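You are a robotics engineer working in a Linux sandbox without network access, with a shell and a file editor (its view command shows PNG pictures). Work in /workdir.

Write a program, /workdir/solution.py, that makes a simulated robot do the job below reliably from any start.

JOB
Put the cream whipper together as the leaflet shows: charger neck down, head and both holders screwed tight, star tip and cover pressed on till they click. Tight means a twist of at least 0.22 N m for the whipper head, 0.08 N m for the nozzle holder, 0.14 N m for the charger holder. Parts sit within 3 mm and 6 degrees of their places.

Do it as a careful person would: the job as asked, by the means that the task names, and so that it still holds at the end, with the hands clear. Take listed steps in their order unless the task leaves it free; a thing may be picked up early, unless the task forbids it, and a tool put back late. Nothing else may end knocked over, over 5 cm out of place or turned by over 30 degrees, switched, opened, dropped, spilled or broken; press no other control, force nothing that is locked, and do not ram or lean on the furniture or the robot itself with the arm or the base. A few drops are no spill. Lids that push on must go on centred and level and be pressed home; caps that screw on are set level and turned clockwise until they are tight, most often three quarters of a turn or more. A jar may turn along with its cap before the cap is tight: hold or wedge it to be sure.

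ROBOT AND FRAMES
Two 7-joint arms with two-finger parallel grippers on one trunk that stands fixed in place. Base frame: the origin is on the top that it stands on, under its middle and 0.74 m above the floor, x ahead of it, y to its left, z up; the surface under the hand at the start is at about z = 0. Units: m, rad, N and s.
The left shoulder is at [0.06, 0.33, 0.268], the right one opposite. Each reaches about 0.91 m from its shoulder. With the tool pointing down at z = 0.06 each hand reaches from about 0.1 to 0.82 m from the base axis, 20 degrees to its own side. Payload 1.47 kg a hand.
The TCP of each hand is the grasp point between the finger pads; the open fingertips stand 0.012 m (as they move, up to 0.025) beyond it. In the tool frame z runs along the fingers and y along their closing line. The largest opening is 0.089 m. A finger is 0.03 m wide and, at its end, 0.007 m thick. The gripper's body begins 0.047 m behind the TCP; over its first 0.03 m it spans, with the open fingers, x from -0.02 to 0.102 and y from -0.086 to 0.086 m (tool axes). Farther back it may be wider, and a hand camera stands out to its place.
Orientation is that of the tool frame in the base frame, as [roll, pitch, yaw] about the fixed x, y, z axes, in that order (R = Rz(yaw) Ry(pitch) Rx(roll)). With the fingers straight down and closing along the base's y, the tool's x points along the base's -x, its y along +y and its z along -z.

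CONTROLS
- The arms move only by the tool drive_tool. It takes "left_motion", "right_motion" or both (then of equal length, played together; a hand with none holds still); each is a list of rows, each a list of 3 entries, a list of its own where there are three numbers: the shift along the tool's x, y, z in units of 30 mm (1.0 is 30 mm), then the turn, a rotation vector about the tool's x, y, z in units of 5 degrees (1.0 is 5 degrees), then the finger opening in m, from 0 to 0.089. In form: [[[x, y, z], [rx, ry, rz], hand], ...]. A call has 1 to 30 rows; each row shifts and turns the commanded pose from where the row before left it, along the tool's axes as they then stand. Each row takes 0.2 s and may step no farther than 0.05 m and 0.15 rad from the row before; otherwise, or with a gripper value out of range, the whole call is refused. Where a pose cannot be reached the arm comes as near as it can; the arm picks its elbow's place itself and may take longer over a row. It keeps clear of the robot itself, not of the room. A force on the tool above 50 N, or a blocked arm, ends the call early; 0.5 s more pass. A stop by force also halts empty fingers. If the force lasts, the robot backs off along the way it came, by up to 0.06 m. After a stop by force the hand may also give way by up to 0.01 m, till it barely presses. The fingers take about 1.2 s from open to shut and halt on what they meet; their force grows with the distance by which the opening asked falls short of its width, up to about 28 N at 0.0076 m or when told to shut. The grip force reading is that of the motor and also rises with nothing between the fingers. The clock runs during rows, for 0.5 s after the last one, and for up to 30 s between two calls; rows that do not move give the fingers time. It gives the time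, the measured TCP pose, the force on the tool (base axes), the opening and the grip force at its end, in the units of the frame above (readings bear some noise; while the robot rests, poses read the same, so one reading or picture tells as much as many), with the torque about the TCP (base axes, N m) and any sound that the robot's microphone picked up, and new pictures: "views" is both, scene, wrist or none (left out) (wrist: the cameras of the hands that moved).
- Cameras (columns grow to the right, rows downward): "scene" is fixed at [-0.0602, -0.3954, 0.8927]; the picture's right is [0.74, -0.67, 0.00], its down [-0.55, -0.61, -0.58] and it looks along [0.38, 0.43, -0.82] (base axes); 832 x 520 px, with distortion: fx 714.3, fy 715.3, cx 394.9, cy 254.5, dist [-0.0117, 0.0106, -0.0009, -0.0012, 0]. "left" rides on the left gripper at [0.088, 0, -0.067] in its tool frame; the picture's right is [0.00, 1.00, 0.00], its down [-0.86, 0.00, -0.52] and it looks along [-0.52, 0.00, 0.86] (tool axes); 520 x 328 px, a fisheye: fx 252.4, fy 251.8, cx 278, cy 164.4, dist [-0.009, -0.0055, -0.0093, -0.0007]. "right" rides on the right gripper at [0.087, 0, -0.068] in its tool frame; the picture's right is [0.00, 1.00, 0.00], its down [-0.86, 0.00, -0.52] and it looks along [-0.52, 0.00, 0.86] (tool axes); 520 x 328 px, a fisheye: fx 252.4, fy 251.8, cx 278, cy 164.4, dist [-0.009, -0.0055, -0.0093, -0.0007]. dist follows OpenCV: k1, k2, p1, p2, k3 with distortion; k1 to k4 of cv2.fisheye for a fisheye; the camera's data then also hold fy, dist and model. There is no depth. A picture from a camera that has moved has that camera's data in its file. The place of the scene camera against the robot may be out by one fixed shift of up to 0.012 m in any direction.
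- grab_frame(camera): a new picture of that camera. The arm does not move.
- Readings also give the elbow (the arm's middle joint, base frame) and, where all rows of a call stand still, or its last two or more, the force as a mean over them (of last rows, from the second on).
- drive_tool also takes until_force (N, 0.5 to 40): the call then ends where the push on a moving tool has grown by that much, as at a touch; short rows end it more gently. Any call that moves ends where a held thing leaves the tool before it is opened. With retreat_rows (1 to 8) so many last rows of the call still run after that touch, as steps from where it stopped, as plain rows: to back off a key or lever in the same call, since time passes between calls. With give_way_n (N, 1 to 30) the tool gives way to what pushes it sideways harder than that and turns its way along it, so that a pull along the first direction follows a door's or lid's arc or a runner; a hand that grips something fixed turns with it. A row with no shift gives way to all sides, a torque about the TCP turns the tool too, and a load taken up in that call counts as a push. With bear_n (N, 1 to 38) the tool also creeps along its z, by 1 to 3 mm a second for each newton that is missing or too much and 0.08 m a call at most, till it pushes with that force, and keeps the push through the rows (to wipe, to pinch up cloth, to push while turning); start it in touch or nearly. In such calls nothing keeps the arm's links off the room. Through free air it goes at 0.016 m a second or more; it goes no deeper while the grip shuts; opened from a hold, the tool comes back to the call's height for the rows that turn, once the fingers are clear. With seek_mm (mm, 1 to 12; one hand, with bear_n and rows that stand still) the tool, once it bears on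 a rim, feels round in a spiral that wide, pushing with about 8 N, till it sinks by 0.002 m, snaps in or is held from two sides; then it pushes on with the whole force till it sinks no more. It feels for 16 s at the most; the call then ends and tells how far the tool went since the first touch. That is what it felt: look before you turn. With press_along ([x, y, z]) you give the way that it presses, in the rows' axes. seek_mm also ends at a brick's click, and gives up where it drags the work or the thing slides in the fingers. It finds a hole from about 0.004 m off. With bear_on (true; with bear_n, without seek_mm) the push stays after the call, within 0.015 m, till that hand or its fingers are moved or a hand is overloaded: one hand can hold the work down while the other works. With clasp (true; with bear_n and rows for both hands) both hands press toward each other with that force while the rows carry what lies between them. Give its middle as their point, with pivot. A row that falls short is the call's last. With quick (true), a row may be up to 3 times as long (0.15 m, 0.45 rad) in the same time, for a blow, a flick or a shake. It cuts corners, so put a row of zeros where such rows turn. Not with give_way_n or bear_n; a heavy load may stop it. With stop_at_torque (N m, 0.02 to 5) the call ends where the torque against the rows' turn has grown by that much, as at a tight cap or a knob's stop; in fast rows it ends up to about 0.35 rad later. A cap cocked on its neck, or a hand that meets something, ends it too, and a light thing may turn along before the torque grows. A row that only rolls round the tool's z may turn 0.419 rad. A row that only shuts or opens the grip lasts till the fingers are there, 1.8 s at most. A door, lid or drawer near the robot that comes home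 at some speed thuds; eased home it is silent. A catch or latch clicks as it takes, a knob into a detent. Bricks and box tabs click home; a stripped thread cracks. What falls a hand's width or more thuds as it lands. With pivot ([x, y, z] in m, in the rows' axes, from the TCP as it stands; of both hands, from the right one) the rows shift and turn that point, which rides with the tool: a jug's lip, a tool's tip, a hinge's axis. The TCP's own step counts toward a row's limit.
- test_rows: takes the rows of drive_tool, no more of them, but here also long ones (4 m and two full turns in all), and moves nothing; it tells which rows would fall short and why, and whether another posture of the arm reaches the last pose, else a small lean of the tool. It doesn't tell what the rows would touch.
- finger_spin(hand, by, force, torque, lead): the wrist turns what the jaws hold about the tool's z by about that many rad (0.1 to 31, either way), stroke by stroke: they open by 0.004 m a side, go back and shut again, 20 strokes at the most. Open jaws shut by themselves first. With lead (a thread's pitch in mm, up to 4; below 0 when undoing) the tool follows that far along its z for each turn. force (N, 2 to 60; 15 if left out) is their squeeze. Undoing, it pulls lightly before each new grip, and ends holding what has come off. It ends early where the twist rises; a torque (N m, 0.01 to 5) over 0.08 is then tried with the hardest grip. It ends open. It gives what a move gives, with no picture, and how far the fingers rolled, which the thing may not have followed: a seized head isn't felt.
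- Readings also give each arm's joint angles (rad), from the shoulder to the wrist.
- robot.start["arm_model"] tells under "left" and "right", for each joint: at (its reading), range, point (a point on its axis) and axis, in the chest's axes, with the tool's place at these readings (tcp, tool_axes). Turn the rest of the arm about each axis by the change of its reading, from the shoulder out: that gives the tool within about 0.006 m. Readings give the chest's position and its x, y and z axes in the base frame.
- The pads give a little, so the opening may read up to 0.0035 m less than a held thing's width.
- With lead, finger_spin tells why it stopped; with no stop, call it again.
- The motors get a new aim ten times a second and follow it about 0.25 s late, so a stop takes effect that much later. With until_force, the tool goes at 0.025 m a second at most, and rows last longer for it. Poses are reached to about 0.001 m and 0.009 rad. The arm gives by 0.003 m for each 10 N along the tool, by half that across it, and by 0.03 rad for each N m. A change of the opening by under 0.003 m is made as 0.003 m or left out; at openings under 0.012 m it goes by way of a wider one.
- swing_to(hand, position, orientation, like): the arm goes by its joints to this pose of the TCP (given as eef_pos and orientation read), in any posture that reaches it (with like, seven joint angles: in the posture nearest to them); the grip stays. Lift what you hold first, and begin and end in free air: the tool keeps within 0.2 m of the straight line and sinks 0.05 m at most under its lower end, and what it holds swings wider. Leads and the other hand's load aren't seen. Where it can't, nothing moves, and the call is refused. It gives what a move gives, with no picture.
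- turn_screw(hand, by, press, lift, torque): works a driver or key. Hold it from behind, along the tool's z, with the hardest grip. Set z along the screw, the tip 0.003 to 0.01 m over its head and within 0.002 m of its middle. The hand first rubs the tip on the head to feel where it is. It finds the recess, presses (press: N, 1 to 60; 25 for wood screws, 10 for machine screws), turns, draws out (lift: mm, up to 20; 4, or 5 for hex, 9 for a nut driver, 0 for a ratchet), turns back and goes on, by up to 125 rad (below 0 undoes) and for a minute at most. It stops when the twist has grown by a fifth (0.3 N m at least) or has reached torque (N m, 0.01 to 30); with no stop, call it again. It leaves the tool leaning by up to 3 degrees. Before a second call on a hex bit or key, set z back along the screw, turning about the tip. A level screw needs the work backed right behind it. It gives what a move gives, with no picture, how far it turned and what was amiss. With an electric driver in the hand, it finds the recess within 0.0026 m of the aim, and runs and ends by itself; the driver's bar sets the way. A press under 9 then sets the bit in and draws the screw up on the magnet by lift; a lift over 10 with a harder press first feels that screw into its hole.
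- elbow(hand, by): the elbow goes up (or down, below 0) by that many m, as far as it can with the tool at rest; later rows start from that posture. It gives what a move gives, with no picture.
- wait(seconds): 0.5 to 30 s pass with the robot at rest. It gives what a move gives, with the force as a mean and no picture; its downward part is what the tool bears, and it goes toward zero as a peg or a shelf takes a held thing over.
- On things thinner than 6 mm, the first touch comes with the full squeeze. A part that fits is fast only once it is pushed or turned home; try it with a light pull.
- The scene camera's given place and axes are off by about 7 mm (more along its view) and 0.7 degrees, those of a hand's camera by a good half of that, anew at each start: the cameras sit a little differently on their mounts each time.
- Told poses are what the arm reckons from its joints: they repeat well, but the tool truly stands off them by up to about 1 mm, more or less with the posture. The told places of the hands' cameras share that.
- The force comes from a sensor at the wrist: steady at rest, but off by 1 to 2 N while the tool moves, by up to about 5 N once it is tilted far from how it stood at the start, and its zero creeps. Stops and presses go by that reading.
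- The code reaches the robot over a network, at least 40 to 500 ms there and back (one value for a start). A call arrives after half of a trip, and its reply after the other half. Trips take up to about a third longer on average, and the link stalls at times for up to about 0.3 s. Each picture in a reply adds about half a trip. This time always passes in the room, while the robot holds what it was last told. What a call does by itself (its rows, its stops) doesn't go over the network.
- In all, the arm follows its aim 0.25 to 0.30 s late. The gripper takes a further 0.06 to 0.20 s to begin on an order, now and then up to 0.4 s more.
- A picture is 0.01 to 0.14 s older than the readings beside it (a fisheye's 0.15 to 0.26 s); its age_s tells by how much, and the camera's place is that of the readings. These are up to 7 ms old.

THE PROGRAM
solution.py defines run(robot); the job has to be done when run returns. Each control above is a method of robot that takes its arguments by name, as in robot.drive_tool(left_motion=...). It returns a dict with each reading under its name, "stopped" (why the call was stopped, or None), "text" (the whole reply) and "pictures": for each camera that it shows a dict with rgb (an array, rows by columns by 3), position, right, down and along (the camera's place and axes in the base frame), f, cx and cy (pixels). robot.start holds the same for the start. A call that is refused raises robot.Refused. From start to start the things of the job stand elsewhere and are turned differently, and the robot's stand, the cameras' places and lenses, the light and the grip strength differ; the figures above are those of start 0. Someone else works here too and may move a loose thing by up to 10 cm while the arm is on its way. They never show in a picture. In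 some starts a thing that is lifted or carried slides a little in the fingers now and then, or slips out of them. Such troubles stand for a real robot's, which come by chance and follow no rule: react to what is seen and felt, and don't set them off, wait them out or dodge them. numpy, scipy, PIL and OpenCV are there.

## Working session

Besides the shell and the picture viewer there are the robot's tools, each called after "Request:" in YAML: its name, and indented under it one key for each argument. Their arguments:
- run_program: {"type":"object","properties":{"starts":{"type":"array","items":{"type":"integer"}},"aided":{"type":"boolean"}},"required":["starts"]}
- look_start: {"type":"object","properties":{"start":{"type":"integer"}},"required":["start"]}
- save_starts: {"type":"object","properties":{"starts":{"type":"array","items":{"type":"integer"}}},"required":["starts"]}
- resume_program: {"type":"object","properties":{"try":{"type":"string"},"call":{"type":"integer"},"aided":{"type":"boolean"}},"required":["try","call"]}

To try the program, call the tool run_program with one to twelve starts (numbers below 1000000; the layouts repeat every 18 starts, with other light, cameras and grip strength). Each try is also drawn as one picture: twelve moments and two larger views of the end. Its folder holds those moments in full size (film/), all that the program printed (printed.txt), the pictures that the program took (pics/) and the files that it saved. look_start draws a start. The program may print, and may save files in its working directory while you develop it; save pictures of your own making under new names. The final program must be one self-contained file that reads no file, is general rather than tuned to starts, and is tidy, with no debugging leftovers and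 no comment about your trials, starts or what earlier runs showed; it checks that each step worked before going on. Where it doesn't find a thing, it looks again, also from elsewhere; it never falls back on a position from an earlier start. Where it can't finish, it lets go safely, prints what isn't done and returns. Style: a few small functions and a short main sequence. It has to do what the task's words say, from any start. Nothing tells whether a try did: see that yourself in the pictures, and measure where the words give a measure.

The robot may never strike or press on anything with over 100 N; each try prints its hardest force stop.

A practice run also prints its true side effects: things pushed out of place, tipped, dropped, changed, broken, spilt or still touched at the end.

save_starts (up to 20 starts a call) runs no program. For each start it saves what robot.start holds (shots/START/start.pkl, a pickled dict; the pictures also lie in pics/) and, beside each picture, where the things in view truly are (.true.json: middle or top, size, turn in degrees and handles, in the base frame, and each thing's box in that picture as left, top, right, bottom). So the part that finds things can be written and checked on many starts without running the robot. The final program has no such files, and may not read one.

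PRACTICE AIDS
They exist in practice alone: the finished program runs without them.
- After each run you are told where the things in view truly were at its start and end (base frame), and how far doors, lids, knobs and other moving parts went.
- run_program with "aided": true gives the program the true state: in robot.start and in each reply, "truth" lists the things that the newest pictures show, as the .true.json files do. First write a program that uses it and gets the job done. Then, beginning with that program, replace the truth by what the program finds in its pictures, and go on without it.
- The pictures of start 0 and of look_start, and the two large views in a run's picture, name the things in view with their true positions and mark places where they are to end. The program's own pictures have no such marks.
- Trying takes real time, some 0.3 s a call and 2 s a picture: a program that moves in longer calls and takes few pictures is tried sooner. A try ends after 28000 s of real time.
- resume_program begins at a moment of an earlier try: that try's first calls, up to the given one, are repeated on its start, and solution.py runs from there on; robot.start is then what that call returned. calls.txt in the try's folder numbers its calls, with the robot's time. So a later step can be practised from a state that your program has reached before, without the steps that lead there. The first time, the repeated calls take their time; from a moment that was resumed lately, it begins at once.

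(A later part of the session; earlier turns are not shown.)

```bash
cd /workdir; cat src/c_vision.py src/cc_search.py
```

```text
# ---------------------------------------------------------------- pictures

def told_pose(picture):
    axes = np.array([picture[key] for key in ("right", "down", "along")]).T
    return frame(picture["position"], Rotation.from_matrix(axes).as_matrix())


class Camera:
    """A hand camera: its place on the tool as told, and by how much that turns out to be off."""

    def __init__(self, picture, tool):
        self.told, self.error, self.tint = inv(tool) @ told_pose(picture), HERE, np.zeros(3)

    @property
    def mount(self):
        return self.told @ self.error


class View:
    """One picture of a hand camera."""

    def __init__(self, picture, camera, hand, other_hand):
        self.lens, self.camera, self.hand, self.other_hand = picture, camera, hand, other_hand
        self.told, self.offset = told_pose(picture), np.zeros(3)
        rgb = cv2.GaussianBlur(picture["rgb"].astype(np.float32), (0, 0), 0.7)
        tone = rgb @ np.float32([[0.5, 1.4, 0.6], [0.5, -1.4, 0.6], [0.3, 0, -1.2]])
        level = cv2.GaussianBlur(rgb.mean(2), (0, 0), 5)[..., None] + 20
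        self.slopes = [cv2.Sobel(tone, -1, 1 - k, k, scale=1 / 8) / level for k in (0, 1)]
        self.hues = np.log(rgb + 6) @ np.float32([[1, 0, 1 / 3], [-1, -1, 1 / 3], [0, 1, 1 / 3]])

    @property
    def pose(self):
        return shifted(self.told @ self.camera.error, self.offset)

    @property
    def eye(self):
        return self.pose[:3, 3]

    def pixel(self, points):
        """Where the points show; far outside the picture if they are out of the lens's circle."""
        pose, lens = self.pose, self.lens
        local = (points - pose[:3, 3]) @ pose[:3, :3]
        aside = np.hypot(local[..., 0], local[..., 1])
        angle = np.arctan2(aside, local[..., 2])
        scale = angle * np.polyval([*lens["dist"][::-1], 1], angle ** 2) / np.maximum(aside, 1e-9)
        pixels = local[..., :2] * scale[..., None] * [lens["f"], lens["fy"]] + [lens["cx"], lens["cy"]]
        return np.where(angle[..., None] < 1.03, pixels, -99)

    def clear(self):
        """The pixels that the camera's own hand does not cover."""
        mask = np.zeros(self.hues.shape[:2], np.uint8)
        for box, at in self.hand.solids[:8]:
            pixels = self.pixel(place(self.hand.pose @ at, box.surface))
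            pixels = pixels[pixels[:, 0] > -99]
            if len(pixels) > 2:
                cv2.fillConvexPoly(mask, cv2.convexHull(pixels.round().astype(np.int32)), 1)
        mask[0] = mask[-16:] = mask[:, [0, -1]] = 1
        return cv2.distanceTransform(1 - mask, cv2.DIST_L2, 3)

    @staticmethod
    def sample(image, pixels):
        flat = pixels.reshape(-1, 2).astype(np.float32)
        rows = np.resize(flat, (len(flat) // 1024 + 1, 1024, 2))
        values = cv2.remap(image, rows, None, cv2.INTER_LINEAR).reshape(-1, *image.shape[2:])
        return values[:len(flat)].reshape(pixels.shape[:-1] + image.shape[2:])

    def shows(self, points, margin=3):
        return self.sample(self.clear, self.pixel(points)) > margin

    def likeness(self, colour):
        """For each pixel, from 0 to 1, how well it goes with the colour."""
        mean, leeway = np.float32(colour)
        return np.exp(-0.5 * (((self.hues - np.float32(self.camera.tint) - mean) / leeway) ** 2).sum(2))

    def uncovered(self, things):
        """1 for the pixels that show none of the things, and 0 for the others."""
        mask = np.ones(self.hues.shape[:2], np.float32)
        for solid, at in [(solid, thing.pose @ at) for thing in things for solid, at in thing.solids]:
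            pixels = self.pixel(place(at, solid.surface))
            pixels = pixels[pixels[:, 0] > -99]
            if len(pixels) > 2:
                cv2.fillConvexPoly(mask, cv2.convexHull(pixels.round().astype(np.int32)), 0)
        return mask

    def hidden(self, points, things):
        """Which of the points lie behind one of the things, or behind the other hand."""
        towards, hidden = unit(self.eye - points), np.zeros(len(points), bool)
        for thing in (*things, self.other_hand):
            along = ((thing.centre - points) * towards).sum(1)
            near = (norm(points + along[:, None] * towards - thing.centre, axis=1) < thing.size) & ~hidden
            if near.any():
                steps = np.linspace(0, 1, 40) ** 1.6
                first = np.maximum(along[near] - thing.size, 0.7 * MM)
                last = np.clip(along[near] + thing.size, 0.7 * MM, norm(self.eye - points[near], axis=1) - 0.02)
                path = (first[:, None] + (last - first)[:, None] * steps)[..., None] * towards[near, None]
                hidden[near] = thing.gap(points[near, None] + path, 0).min(1) < -0.15 * MM
        return hidden


class Edges:
    """The edges that a view shows across a thing's expected contour, up to `reach` pixels from it."""

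    def __init__(self, view, thing, others, reach, margin=3):
        self.view, self.thing = view, thing
        points, tangents = thing.contour(view.eye)
        keep = view.shows(points, margin)
        keep[keep] = ~view.hidden(points[keep], [thing, *others])
        self.points, tangents = points[keep], tangents[keep]
        self.pixels = view.pixel(self.points)
        rate = (view.pixel(self.points[:, None] + 1e-5 * np.eye(3)) - self.pixels[:, None]) / 1e-5
        along = unit(np.einsum("nk,nkp->np", tangents, rate))
        self.across = along @ [[0, 1], [-1, 0]]
        self.rate = np.einsum("nkp,np->nk", rate, self.across)
        steps = np.arange(-reach - 1, reach + 1.1, 0.5)
        spots = (self.pixels[:, None, None] + steps[:, None, None] * self.across[:, None, None]
                 + np.array([[-1.2], [0], [1.2]]) * along[:, None, None])
        slope = np.stack([view.sample(image, spots).mean(2) for image in view.slopes], -1)
        strength = norm(np.einsum("nscp,np->nsc", slope, self.across), axis=-1)
        aslant = norm(np.einsum("nscp,np->nsc", slope, along), axis=-1)
        before, here, after = strength[:, :-2], strength[:, 1:-1], strength[:, 2:]
        peak = (here > before) & (here >= after)
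        self.offsets = steps[1:-1] + peak * 0.25 * (after - before) / np.maximum(2 * here - before - after, 1e-9)
        clean = np.maximum(here - 1.5 * aslant[:, 1:-1], 0) ** 2
        self.weights = peak * clean / (clean + 0.035 ** 2)

    def nearest(self, expected, width):
        """For each point, where its edge lies and how far that can be trusted."""
        share = self.weights * np.exp(-0.5 * ((self.offsets - expected[:, None]) / width) ** 2)
        total = share.sum(1)
        return (share * self.offsets).sum(1) / np.maximum(total, 1e-9), total / (total + 0.3)

    def match(self):
        return (self.weights * np.exp(-0.5 * (self.offsets / 0.8) ** 2)).max(1, initial=0)


FREE = np.array([0.01, 0.01, 0.01, 0.3, 0.3, 0.3])
LEVEL = np.array([0.01, 0.01, 0, 0, 0, 0.3])


def fit(views, loose, others=(), reaches=(6, 3, 2), mounts=0, drift=0):
    """Move the things in `loose` (thing: how far it may shift and turn) till their contours lie on the pictures' edges.

    With `mounts` the cameras may also move on their tools, and with `drift` each picture's place may shift by that much.
    Returns how well each thing matches, from 0 to 1.
    """
    things, cameras = list(loose), list(dict.fromkeys(view.camera for view in views))
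    slack = np.concatenate([*loose.values(), np.tile(mounts * np.array([4 * MM] * 3 + [0.01] * 3), len(cameras)),
                            np.tile([drift] * 3 + [0] * 3, len(views))])
    moved = np.zeros(len(slack))
    for reach in reaches:
        found = [Edges(view, thing, [other for other in (*things, *others) if other is not thing], reach, reach + 1)
                 for thing in things for view in views]
        blocks = []
        for edges in found:
            block = np.zeros((len(edges.points), len(slack) // 6, 6))
            pose, rate = edges.view.pose, edges.rate
            block[:, things.index(edges.thing)] = np.c_[rate, np.cross(edges.points - edges.thing.centre, rate)]
            block[:, len(things) + cameras.index(edges.view.camera)] = -np.c_[
                rate @ pose[:3, :3], np.cross(edges.points - pose[:3, 3], rate) @ pose[:3, :3]]
            block[:, len(things) + len(cameras) + views.index(edges.view), :3] = -rate
            blocks.append(block.reshape(-1, len(slack))[:, slack > 0] * slack[slack > 0])
        rates, step = np.vstack(blocks), np.zeros((slack > 0).sum())
        for width in np.geomspace(reach * 0.6, max(0.6, reach * 0.2), 8):
            seen, trust = map(np.concatenate, zip(*[e.nearest(b @ step, width) for e, b in zip(found, blocks)]))
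            weighed = rates.T * trust / (3 * width ** 2)
            step = np.linalg.solve(weighed @ rates + np.eye(len(step)), weighed @ seen - moved[slack > 0])
        change = np.zeros(len(slack))
        change[slack > 0] = step
        moved += change
        twists = iter((change * slack).reshape(-1, 6))
        for thing, twist in zip(things, twists):
            thing.pose = twisted(thing.pose, twist, thing.centre)
        for camera, twist in zip(cameras, twists):
            camera.error = camera.error @ frame(twist[:3], turn(twist[3:]))
        for view, twist in zip(views, twists):
            view.offset = view.offset + twist[:3]
    return [match(views, thing, [other for other in (*things, *others) if other is not thing]) for thing in things]


def match(views, thing, others=()):
    values = np.concatenate([Edges(view, thing, others, 2).match() for view in views])
    return values.sum() / (len(values) + 10)


# ---------------------------------------------------------------- finding things

SPINS = frame(axes=turn(rad(np.arange(0, 360, 15))[:, None] * Z))
CELL = 4 * MM
FLOOR = grid(np.arange(0.02, 0.62, CELL), np.arange(-0.52, 0.58, CELL), [0])[:, :, 0]
LAYERS = np.arange(2.5, 60, 5) * MM

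# Mean and leeway of redness, blueness and lightness, against the wood of the boards.
RED, BLUE = ((0.9, 0.03, -1), (0.3, 0.12, 1)), ((-0.4, 0.6, -0.6), (0.18, 0.2, 1))
BRASS, PINK = ((0.1, -0.65, -0.6), (0.1, 0.22, 1)), ((0.38, 0.22, -0.4), (0.13, 0.14, 1))
BLACK, WHITE = ((-0.06, 0.17, -1.1), (0.07, 0.1, 0.3)), ((-0.07, 0.17, 0), (0.05, 0.07, 0.4))
STEEL = ((-0.07, 0.17, -0.4), (0.05, 0.07, 1))
COLOURS = {"sleeve": RED, "gasket": BLUE, "charger": PINK, "star tip": RED, "charger holder": BLACK, "bottle": STEEL,
           "piston": BRASS, "head": BRASS, "measuring tube": WHITE, "cover": WHITE, "nozzle holder": STEEL, "whipper": RED}
# Polished walls mirror the wood, so the bottle is sought by its mouth and the head by its ports.
MARKS = {"bottle": Thing("mouth", [rod((0, 0, 108), (0, 0, 118), 21)]), "head": Thing("ports", HEAD.solids[1:3]),
         "whipper": Thing("sleeve", [rod((0, 0, 12), (0, 0, 57), 29.5)]),
         "cover": Thing("bulk", [rod((0, 0, 0), (0, 0, 29), 10.2)]), "nozzle holder": Thing("bulk", [rod((0, 0, 0), (0, 0, 32), 11.2)])}


def find_pale(paleness, inner, outer):
    """Where on the floor's map a pale rectangle stands out best against a larger one around it; both are (x, y) corners in mm."""
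    cells, best = grid(*[np.arange(-60, 61) * CELL] * 2, [0])[:, :, 0], (-np.inf, HERE)
    for axes in turn(rad(np.arange(-21, 22, 1.5))[:, None] * Z):
        inside, around = [Box((*low, -1), (*high, 1)).gap(cells @ axes) < 0 for low, high in (inner, outer)]
        around &= ~inside
        inside &= ndimage.binary_dilation(around, iterations=4)
        score = cv2.filter2D(paleness, -1, inside / inside.sum() - around / around.sum())
        best = max(best, (score.max(), frame(FLOOR.reshape(-1, 3)[score.argmax()], axes)), key=lambda pair: pair[0])
    return best[1]


def find_furniture(views):
    """The two boards and the leaflet. Their edges also set the cameras right, and the boards' wood gives their tint."""
    floor = FLOOR + 7 * MM * Z
    maps = np.array([np.where(view.shows(floor), view.sample(view.hues, view.pixel(floor)) @ [-1, 1, 0], np.nan) for view in views])
    cameras = {view.camera: [other.camera is view.camera for other in views] for view in views}
    for own in cameras.values():
        maps[own] -= np.nanpercentile(maps[own], 25)
    paleness = np.ma.median(np.ma.masked_invalid(maps), 0).filled(0)
    leaflet = LEAFLET.at(find_pale(np.minimum(paleness, 0.5) * (paleness > 0.36), ((0, -210), (16, 210)), ((-16, -226), (16, 226))))
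    paleness, poses = np.minimum(paleness, 0.28) * (place(inv(leaflet.pose), FLOOR)[..., 0] < 0), []
    for _ in range(2):
        poses.append(find_pale(paleness, ((-135, -100), (135, 100)), ((-151, -116), (151, 116))))
        paleness = paleness * (RIGHT_BOARD.at(poses[-1]).gap(FLOOR) > 0.01)
    right, left = sorted(poses, key=lambda pose: pose[1, 3])
    loose = {LEFT_BOARD.at(left): LEVEL, RIGHT_BOARD.at(right): LEVEL, leaflet: FREE}
    if min(fit(views, loose, reaches=(14, 8, 4, 3, 2), mounts=1)) < 0.3:
        raise Trouble("the boards and the leaflet were not made out")
    wood = np.vstack([place(board.pose, grid(np.arange(-120, 121, 8), np.arange(-88, 89, 8), [9]).reshape(-1, 3) * MM)
                      for board in list(loose)[:2]])
    for camera, own in cameras.items():
        camera.tint = np.median(np.vstack([view.sample(view.hues, view.pixel(wood[view.shows(wood)]))
                                           for view in itertools.compress(views, own)]), 0)
    return list(loose)


class Scene:
    """What a search can count on: the boards, the leaflet, and the other things whose places are known."""

    def __init__(self, furniture, others):
        self.boards, self.leaflet, self.others = furniture[:2], furniture[2], list(others)
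        ahead, aside, _ = place(inv(self.leaflet.pose), FLOOR).transpose(2, 0, 1)
        self.bare = np.float32(((ahead < 0) | (np.abs(aside) > 0.215) & (ahead < 0.19)) & (TRUNK.gap(FLOOR) > 0.01))

    def ground(self, points):
        """The height of the table, board or peg under the points."""
        over = [np.any([board.gap(points * [1, 1, 0] + up * Z, MM) < 0 for board in self.boards], 0) for up in (5 * MM, 15 * MM)]
        return 9 * MM * over[0] + 10 * MM * over[1]


def settled(part, scene):
    """The part as it would stand or lie at rest, with its middle where it is."""
    if part.pose[2, 3] > 0.08:
        return part
    level = np.sign(part.axis[2]) * Z if abs(part.axis[2]) > 0.7 else unit(part.axis * [1, 1, 0])
    part = part.at(twisted(part.pose, np.r_[0, 0, 0, np.cross(part.axis, level)], part.centre))
    slopes = grid(*[np.tan(rad(np.arange(-24, 24.1, 1.5)))] * 2, [0]).reshape(-1, 3)
    for _ in range(2):
        points, middle = place(part.pose, part.surface[::len(part.surface) // 500 + 1]), place(part.pose, part.middle[None] * Z)[0]
        lifts = (scene.ground(points) - points[:, 2] - slopes @ (points - middle).T).max(1)
        best = (lifts + 0.5 * MM * norm(slopes, axis=1)).argmin()
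        part = part.at(twisted(part.pose, np.r_[lifts[best] * Z, np.cross(slopes[best], Z)], middle))
    return part


def lies(part):
    """The ways a part can rest on the table with its middle over the origin: standing, on its head, or lying."""
    yaws = rad(np.arange(0, 360, 15))
    ways = [(0, yaw) for yaw in yaws[:1 if len(part.solids) == 1 else None]]
    if part.name not in ("bottle", "whipper"):
        ways += [(np.pi / 2, yaw) for yaw in yaws] + [(np.pi, 0)] * (part.name not in ("sleeve", "gasket"))
    things = [part.at(frame(axes=turn(yaw * Z) @ turn(tilt * Y))) for tilt, yaw in ways]
    return [thing.at(shifted(thing.pose, -np.r_[thing.centre[:2], place(thing.pose, thing.surface)[:, 2].min()])) for thing in things]


def votes(views, colour, heights, scene):
    """For each height over the floor's map, the share of the pictures that show the colour there, with bare wood behind."""
    cells = FLOOR[:, :, None] + heights[..., None] * Z
    total, count = np.zeros((2, *heights.shape), np.float32)
    for view in views:
        near = view.shows(cells.mean(2), 0) & (norm(FLOOR - view.eye, axis=2) < 0.55)
        pixels, rays = view.pixel(cells[near]), cells[near] - view.eye
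        behind = view.eye - rays * view.eye[2] / np.minimum(rays[..., 2:], -MM)
        counts = (view.sample((view.clear > 2) * view.uncovered([scene.leaflet, *scene.others]), pixels)
                  * view.sample(scene.bare, (behind - FLOOR[0, 0])[..., 1::-1] / CELL))
        total[near] += counts * view.sample(view.likeness(colour), pixels)
        count[near] += counts
    return total / (count + 2)


def guesses(views, part, scene):
    """For each of the places that show most of the part's colour, the likeliest poses there."""
    mark, layers = MARKS.get(part.name, part), LAYERS + 0.08 * (part.name == "bottle")
    share = votes(views, COLOURS[part.name], np.minimum(scene.ground(FLOOR), 9 * MM)[..., None] + layers, scene) ** 1.5
    cells, scores, ways = grid(*[np.arange(-16, 17) * CELL] * 2, layers), [], lies(part)
    for way in ways:
        gaps = mark.at(way.pose).gap(cells)
        inside, around = gaps < 1.5 * MM, (5 * MM < gaps) & (gaps < 12 * MM)
        kernel = np.float32(inside / inside.sum() - around / around.sum())
        scores.append(sum(cv2.filter2D(share[..., k], -1, kernel[..., k]) for k in range(len(layers)) if kernel[..., k].any()))
    scores = np.array(scores) * scene.bare
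    least, rising = 0.3 * scores.max(), np.array([way.axis[2] for way in ways])
    lying, standing = np.abs(rising) < 0.5, rising > 0.5
    while scores.max() > least:
        near = norm(FLOOR - FLOOR.reshape(-1, 3)[scores.max(0).argmax()], axis=2) < 0.6 * mark.size
        best, spots = scores[:, near].max(1), FLOOR[near][scores[:, near].argmax(1)]
        ranks = np.argsort(-best)
        yield [part.at(shifted(ways[k].pose, spots[k])) for k in dict.fromkeys([*ranks[:2], *ranks[lying[ranks]][:4], *ranks[standing[ranks]][:1]])]
        scores[:, ndimage.binary_dilation(near, iterations=4)] = 0


def nearest_views(views, thing, count=6):
    views = [view for view in views if view.shows(thing.centre, 8)]
    return sorted(views, key=lambda view: norm(view.eye - thing.centre))[:count]


def mouth_darkness(views, part):
    """How much darker the part's lower end shows than its upper one; an end that is not seen counts as a shaded wall."""
    points, shades = place(part.pose, part.surface), []
    wall = np.percentile([view.sample(view.hues, view.pixel(points))[:, 2] for view in views], 85) - 0.35
    for end, out in zip(place(part.pose, np.outer([0, part.solids[0][0].height], Z)), (-part.axis, part.axis)):
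        seen = [view.sample(view.hues, view.pixel(end))[2] for view in views if unit(view.eye - end) @ out > 0.3 and view.shows(end)]
        shades.append(np.median(seen) if seen else wall)
    return shades[1] - shades[0]


def refined(views, part, scene):
    """How well the part matches the pictures once it is fitted to their edges, at rest if that goes with them, and the part so."""
    part = settled(part, scene)
    views, things = nearest_views(views, part), scene.boards + scene.others
    if not views:
        return 0, part
    free = fit(views, {part: FREE * [1, 1, 0.3, 0.4, 0.4, 1]}, things, reaches=(5, 3))[0] - 0.06, part
    part = settled(part, scene)
    resting = fit(views, {part: FREE * [0.3, 0.3, 0.05, 0.1, 0.1, 0.5]}, things, reaches=(2,))[0], part
    score, part = best_of([free, resting])
    if part.name in ("cover", "charger holder"):
        score += 0.15 * np.clip(mouth_darkness(views, part), -0.4, 0.4)
    return score + 0.05 * (part.name == "piston") * part.axis[2], part


def best_of(results):
    return max(results, key=lambda result: result[0], default=(0, None))


def turned_round(part):
    """Poses that are easily taken for the part's: end for end, or with the head's ports elsewhere."""
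    if part.name == "whipper":
        return [part.at(part.pose @ spin) for spin in SPINS[1:]]
    middle, half = part.middle[2] * Z, turn(np.pi * (Y if len(part.solids) == 1 else Z))
    shifts = {"bottle": [], "sleeve": [], "gasket": [], "nozzle holder": [-8], "charger": [0, -8]}.get(part.name, [0])
    return [part.at(part.pose @ frame(middle + along * MM * Z, half) @ frame(-middle)) for along in shifts]


def best_fit(views, poses, scene):
    """The best match, and the part in that pose, starting from the poses, from beside them and from the best one turned round."""
    best = best_of([refined(views, part, scene) for part in poses])
    for part in (poses[0], best[1]):
        if best[0] < 0.55:
            best = best_of([best, *[refined(views, part.at(shifted(part.pose, 6 * MM * side)), scene) for side in (X, Y, -X, -Y)]])
    return best_of([best, *[refined(views, part, scene) for part in turned_round(best[1])]])


def search(views, part, scene):
    """The best match of the part anywhere in the pictures, and the part in that pose."""
    best = 0, None
    for poses in itertools.islice(guesses(views, part, scene), 4):
        if best[0] < 0.48:
            best = best_of([best, best_fit(views, poses, scene)])
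    return best
```

```bash
cd /workdir; cat src/d_arms.py; cat lg.sh; cat build.sh; ls runs | tail -20
```

```text
# ---------------------------------------------------------------- the arms

OPEN = 0.089
DOWN = np.diag([-1.0, 1, -1])
REST = np.array([0.6, -0.2, 0, 2, 0, 1.4, 0])
STIFFNESS = np.array([0.7, 1, 1, 0.3, 1, 0.3, 0])
LINK_RADIUS = 0.06
CRUISE = 0.095


def clearance(points, things, within=0.03):
    """For each set of points, how near it comes to the things."""
    return np.min([thing.gap(points, within).min(-1) for thing in things], 0)


class Arm:
    """One arm with its gripper and camera.

    `load` is what it holds, placed in the tool's frame, and `barred` lists the postures that the robot would not take.
    """

    def __init__(self, cell, side):
        start = cell.robot.start
        model, chest = start["arm_model"][side], np.array(start["chest position"])
        self.cell, self.side, self.opening, self.load, self.barred = cell, side, OPEN, None, []
        self.zero, self.limits = np.array(model["at"]), np.array(model["range"]).T
        self.points, self.axes = model["point"] + chest, unit(np.array(model["axis"]))
        self.tcp = frame(model["tcp"] + chest, Rotation.from_matrix(np.array(model["tool_axes"]).T).as_matrix())
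        self.camera, self.outward = Camera(start["pictures"][side], self.pose), np.sign(self.points[0, 1])

    def reading(self, name):
        return np.array(self.cell.state[f"{self.side}_{name}"])

    @property
    def pose(self):
        return frame(self.reading("eef_pos"), Rotation.from_euler("xyz", self.reading("orientation")).as_matrix())

    @property
    def posture(self):
        return self.reading("joint angles")

    @property
    def hand(self):
        return gripper(round(self.reading("opening") / MM)).at(self.pose)

    def roll(self, posture):
        """How far the wrist is turned clockwise, as seen from the arm."""
        return -self.outward * posture[..., 6]

    def body(self, posture):
        forearm = self.links(posture[None])[0]
        return Thing("arm", [(Balls(np.vstack([spread(self.points[0], forearm[0], 0.04), forearm]), LINK_RADIUS), HERE)])

    def chain(self, postures):
        """The tool's poses, and the joints' places and axes."""
        poses, points, axes = np.tile(HERE, (len(postures), 1, 1)), [], []
        for angles, point, axis in zip((postures - self.zero).T, self.points, self.axes):
            points.append(place(poses, point[None])[:, 0])
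            axes.append(poses[:, :3, :3] @ axis)
            poses = poses @ frame(point) @ frame(axes=turn(angles[:, None] * axis)) @ frame(-point)
        return poses @ self.tcp, np.stack(points, 1), np.stack(axes, 1)

    def links(self, postures):
        """Centres of spheres that fill the forearm and the wrist."""
        tools, joints, _ = self.chain(postures)
        forearm = joints[:, 3, None] + (joints[:, 4] - joints[:, 3])[:, None] * np.linspace(0, 1, 9)[:, None]
        return np.concatenate([forearm, place(tools, np.outer([-0.24, -0.2], Z))], 1)

    def solve(self, goals, postures, ease=25):
        """Postures that reach the goals, found from the given ones and eased toward rest, and whether they do."""
        for step in range(ease + 12):
            tools, points, axes = self.chain(postures)
            error = np.c_[goals[..., :3, 3] - tools[:, :3, 3],
                          0.3 * Rotation.from_matrix(goals[..., :3, :3] @ tools[:, :3, :3].swapaxes(1, 2)).as_rotvec()]
            rates = np.concatenate([np.cross(axes, tools[:, None, :3, 3] - points), 0.3 * axes], 2)
            pull = (REST - postures) * STIFFNESS * 0.2 * (step < ease)
            left = error - np.einsum("nj,njk->nk", pull, rates)
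            move = pull + (rates @ np.linalg.solve(rates.swapaxes(1, 2) @ rates + 1e-4 * np.eye(6), left[..., None]))[..., 0]
            move /= np.maximum(1, np.abs(move).max(1, keepdims=True) / 0.4)
            postures = np.clip(postures + move, self.limits[0] + 0.12, self.limits[1] - 0.12)
        return postures, norm(error, axis=1) < 0.3 * MM

    def allowed(self, postures):
        return np.all([norm((postures - barred)[:, :6], axis=1) > 0.3 for barred in self.barred], 0)

    def reach(self, goals, things):
        """For each goal the easiest posture that keeps the links clear, and its strain; infinite if there is none."""
        seeds = REST + [[0, 0, 0, 0, 0, 0, -2], [0] * 7, [0, 0, 0, 0, 0, 0, 2], [0, 0, 0.5, 0, 1, 0, 0], [0, 0, -0.5, 0, -1, 0, 0]]
        postures, reached = self.solve(np.repeat(goals, len(seeds), 0), np.tile(seeds, (len(goals), 1)))
        reached &= (clearance(self.links(postures), things, 0.1) > LINK_RADIUS + 0.01) & self.allowed(postures)
        near_limit = np.maximum(0.45 - np.minimum(postures - self.limits[0], self.limits[1] - postures), 0).sum(1)
        strain = np.where(reached, norm((postures - REST) * STIFFNESS, axis=1) + 3 * near_limit, np.inf)
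        best = strain.reshape(-1, len(seeds)).argmin(1) + len(seeds) * np.arange(len(goals))
        return postures[best], strain[best]

    @property
    def other(self):
        return next(arm for arm in self.cell.arms if arm is not self)

    @property
    def carried(self):
        return [self.load.at(self.pose @ self.load.pose)] if self.load else []

    @property
    def holding(self):
        return self.reading("opening") > self.opening + 2 * MM

    def obstacles(self):
        return [*self.cell.room, *self.cell.things, self.other.hand, self.other.body(self.other.posture), *self.other.carried]

    def outline(self):
        """Points on the hand and its load, in the tool's frame."""
        hand = gripper(round(self.reading("opening") / MM)).surface[::3]
        return np.vstack([hand, place(self.load.pose, self.load.surface[::3])]) if self.load else hand

    def call(self, control, **arguments):
        try:
            self.cell.state = getattr(self.cell.robot, control)(**arguments)
        except self.cell.robot.Refused as refusal:
            self.barred += [arguments["like"]] if "like" in arguments else []
            raise Trouble(f"the {self.side} arm refused: {refusal}")
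        self.cell.clicked |= any(line.startswith("heard") and "snap" in line for line in self.cell.state["text"].splitlines())
        return self.cell.state["stopped"]

    def drive(self, rows, **options):
        """Play rows of (shift, turn) in the tool's axes; returns why they were stopped, if they were."""
        rows = [[list(shift / 0.03), list(rotation / rad(5)), float(self.opening)] for shift, rotation in rows]
        return self.call("drive_tool", **{f"{self.side}_motion": rows}, **options)

    def line(self, goal, step=0.03, **options):
        """Move the tool straight to the goal; returns why it was stopped, if it was."""
        way = inv(self.pose) @ goal
        rotation = Rotation.from_matrix(way[:3, :3]).as_rotvec()
        count = int(max(min(norm(way[:3, 3]) / step, 29), norm(rotation) / 0.12)) + 1
        return self.drive([(way[:3, 3] @ turn(rotation * k / count) / count, rotation / count) for k in range(count)], **options)

    def grip(self, opening):
        opening = min(max(opening, 0), OPEN)
        if opening != self.opening:
            self.opening = opening
            self.drive([(0 * Z, 0 * Z)] * 2)

    def route(self, goal, effort):
        """Postures that lead to the goal posture through free air; none if there is no way."""
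        ends, outline, things = np.array([self.posture, goal]), self.outline(), self.obstacles()

        def room(postures):
            """For each posture: the hand's height, its distance from things, and that of the links."""
            points = place(self.chain(postures)[0], outline)
            return np.c_[points[..., 2].min(1), clearance(points, things), clearance(self.links(postures), things, 0.1)]

        least = np.minimum(room(ends).min(0) * [0.85, 0.7, 0.9], [CRUISE - 0.012, 0.02, LINK_RADIUS])
        free = functools.cache(lambda a, b: (room(spread(stops[a], stops[b], 0.04)) > least).all())
        eased = [shifted(tool, up * Z - back * tool[:3, 2]) for up in (0, 0.04, 0.12) for back in (0, 0.05, 0.12)
                 for tool in self.chain(ends)[0]]
        hubs = [[swivel, -0.3, 0, 2.1, 0, 1.2, end[6]] for swivel in (-0.8, -0.2, 0.4, 1) for end in ends]
        stops, more = ends, np.vstack([self.solve(np.array(eased[2:]), np.tile(ends, (8, 1)), 0)[0], hubs])
        for _ in range(effort):
            stops = np.vstack([stops, more[(room(more) > least).all(1) & self.allowed(more)]])
            lengths = norm(stops[:, None] - stops, axis=2) + 0.1
            while (onward := csgraph.dijkstra(lengths, indices=1, return_predecessors=True)[1])[0] >= 0:
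                way = [0]
                while way[-1] != 1 and free(way[-1], onward[way[-1]]):
                    way.append(onward[way[-1]])
                if way[-1] == 1:
                    return stops[way]
                lengths[way[-1], onward[way[-1]]] = lengths[onward[way[-1]], way[-1]] = np.inf
            more = np.clip(RNG.normal(RNG.choice(stops, 30), 0.35), self.limits[0] + 0.15, self.limits[1] - 0.15)
        return []

    def swing(self, postures):
        """Travel through the postures, in stages so short that the arm keeps to the checked way."""
        for a, b in itertools.pairwise(postures):
            count = int(np.abs((b - a) / [0.8, 0.6, 0.8, 0.6, 0.8, 0.8, 2]).max()) + 1
            for stage in a + (b - a) * np.arange(1, count + 1)[:, None] / count:
                tool = self.chain(stage[None])[0][0]
                if self.call("swing_to", hand=self.side, position=list(tool[:3, 3]), like=list(stage),
                             orientation=angles_of(tool)):
                    raise Trouble(self.cell.state["stopped"])

    def go(self, goals, costs=0, within=0.015):
        """Travel to the cheapest of the goals that is clear and in easy reach, and return its number."""
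        costs, options = np.zeros(len(goals)) + costs, []
        order = np.argsort(costs)[:np.isfinite(costs).sum()]
        for batch in np.array_split(order, len(order) // 60 + 1):
            if len(options) > 5 and options[5][0] < costs[batch[0]] + 0.5:
                break
            batch = batch[clearance(place(goals[batch], self.outline()), self.obstacles()) > within]
            postures, strain = self.reach(goals[batch], self.obstacles())
            totals = costs[batch] + 0.3 * strain + 0.1 * strain ** 2 + 0.05 * norm(postures - self.posture, axis=1)
            options = sorted(options + [option for option in zip(totals, batch, postures) if np.isfinite(option[0])])
        for effort in (1, 4):
            for _, number, posture in options[:6]:
                if len(way := self.route(posture, effort)):
                    self.swing(way)
                    return number
        raise Trouble(f"the {self.side} arm finds no free way")

    def raised(self, tool):
        """The tool pose moved up till the hand and its load are above all that lies about."""
        points = place(tool, self.outline())
        lifts = (max(CRUISE - points[:, 2].min(), 0) + np.arange(0, 0.13, 0.01))[:, None] * Z
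        return shifted(tool, lifts[clearance(points + lifts[:, None], [TABLE, *self.cell.parts.values()], 0.015).argmax()])

    def rise(self):
        for _ in range(3):
            if norm(self.raised(self.pose) - self.pose) < 5 * MM or not self.line(self.raised(self.pose)):
                return

    def park(self, first=True):
        """Go out of the way; after the other arm, if that one bars the way."""
        goal = frame((0.22, self.outward * 0.52, 0.35), turn(self.outward * rad(90) * Z) @ DOWN)
        if norm(goal - self.pose) > 0.05:
            self.rise()
            try:
                self.go(goal[None])
            except Trouble:
                if not first:
                    raise
                self.other.park(first=False)
                self.park(first=False)

    def look(self):
        self.call("wait", seconds=0.5)
        return View(self.cell.robot.grab_frame(camera=self.side)["pictures"][self.side], self.camera, self.hand, self.other.hand)

    def viewpoints(self, target, *options):
        """Tool poses that show the target, for all choices of (bearing, angle of height, distance, roll, aim)."""
        choices = grid(*options).reshape(-1, 5)
        bearing, height, distance, roll, aim = choices.T[..., None]
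        axes = turn(bearing * Z) @ turn(-height * Y) @ np.array([-Y, Z, -X]).T @ turn(roll * Z) @ turn(-aim * X)
        back = heading(bearing[:, 0]) * np.cos(height) + Z * np.sin(height)
        return frame(target + distance * back, axes) @ inv(self.camera.mount), choices
#!/bin/bash
# lg.sh RUN START [width] [pattern to start from]
grep -v 'head pan, tilt: [^/]*$' /workdir/runs/$1_start$2/log.txt | sed -n "/${4:-.}/,\$p" | sed 's/stopped in row \([0-9]*\) ([a-z ]*): \(.\{0,24\}\)[^/]*/STOP\1 \2/; s/\[ */[/g; s/  */ /g' | cut -c1-${3:-170}
#!/bin/bash
cat /workdir/src/*.py > /workdir/whip.py
032_start1
033_start1
034_start1
035_start1
036_start1
037_start1
038_start1
038_start12
038_start3
038_start9
039_start1
039_start2
039_start3
039_start9
040_start2
041_start2
042_start2
043_start2
044_start2
045_start1
```

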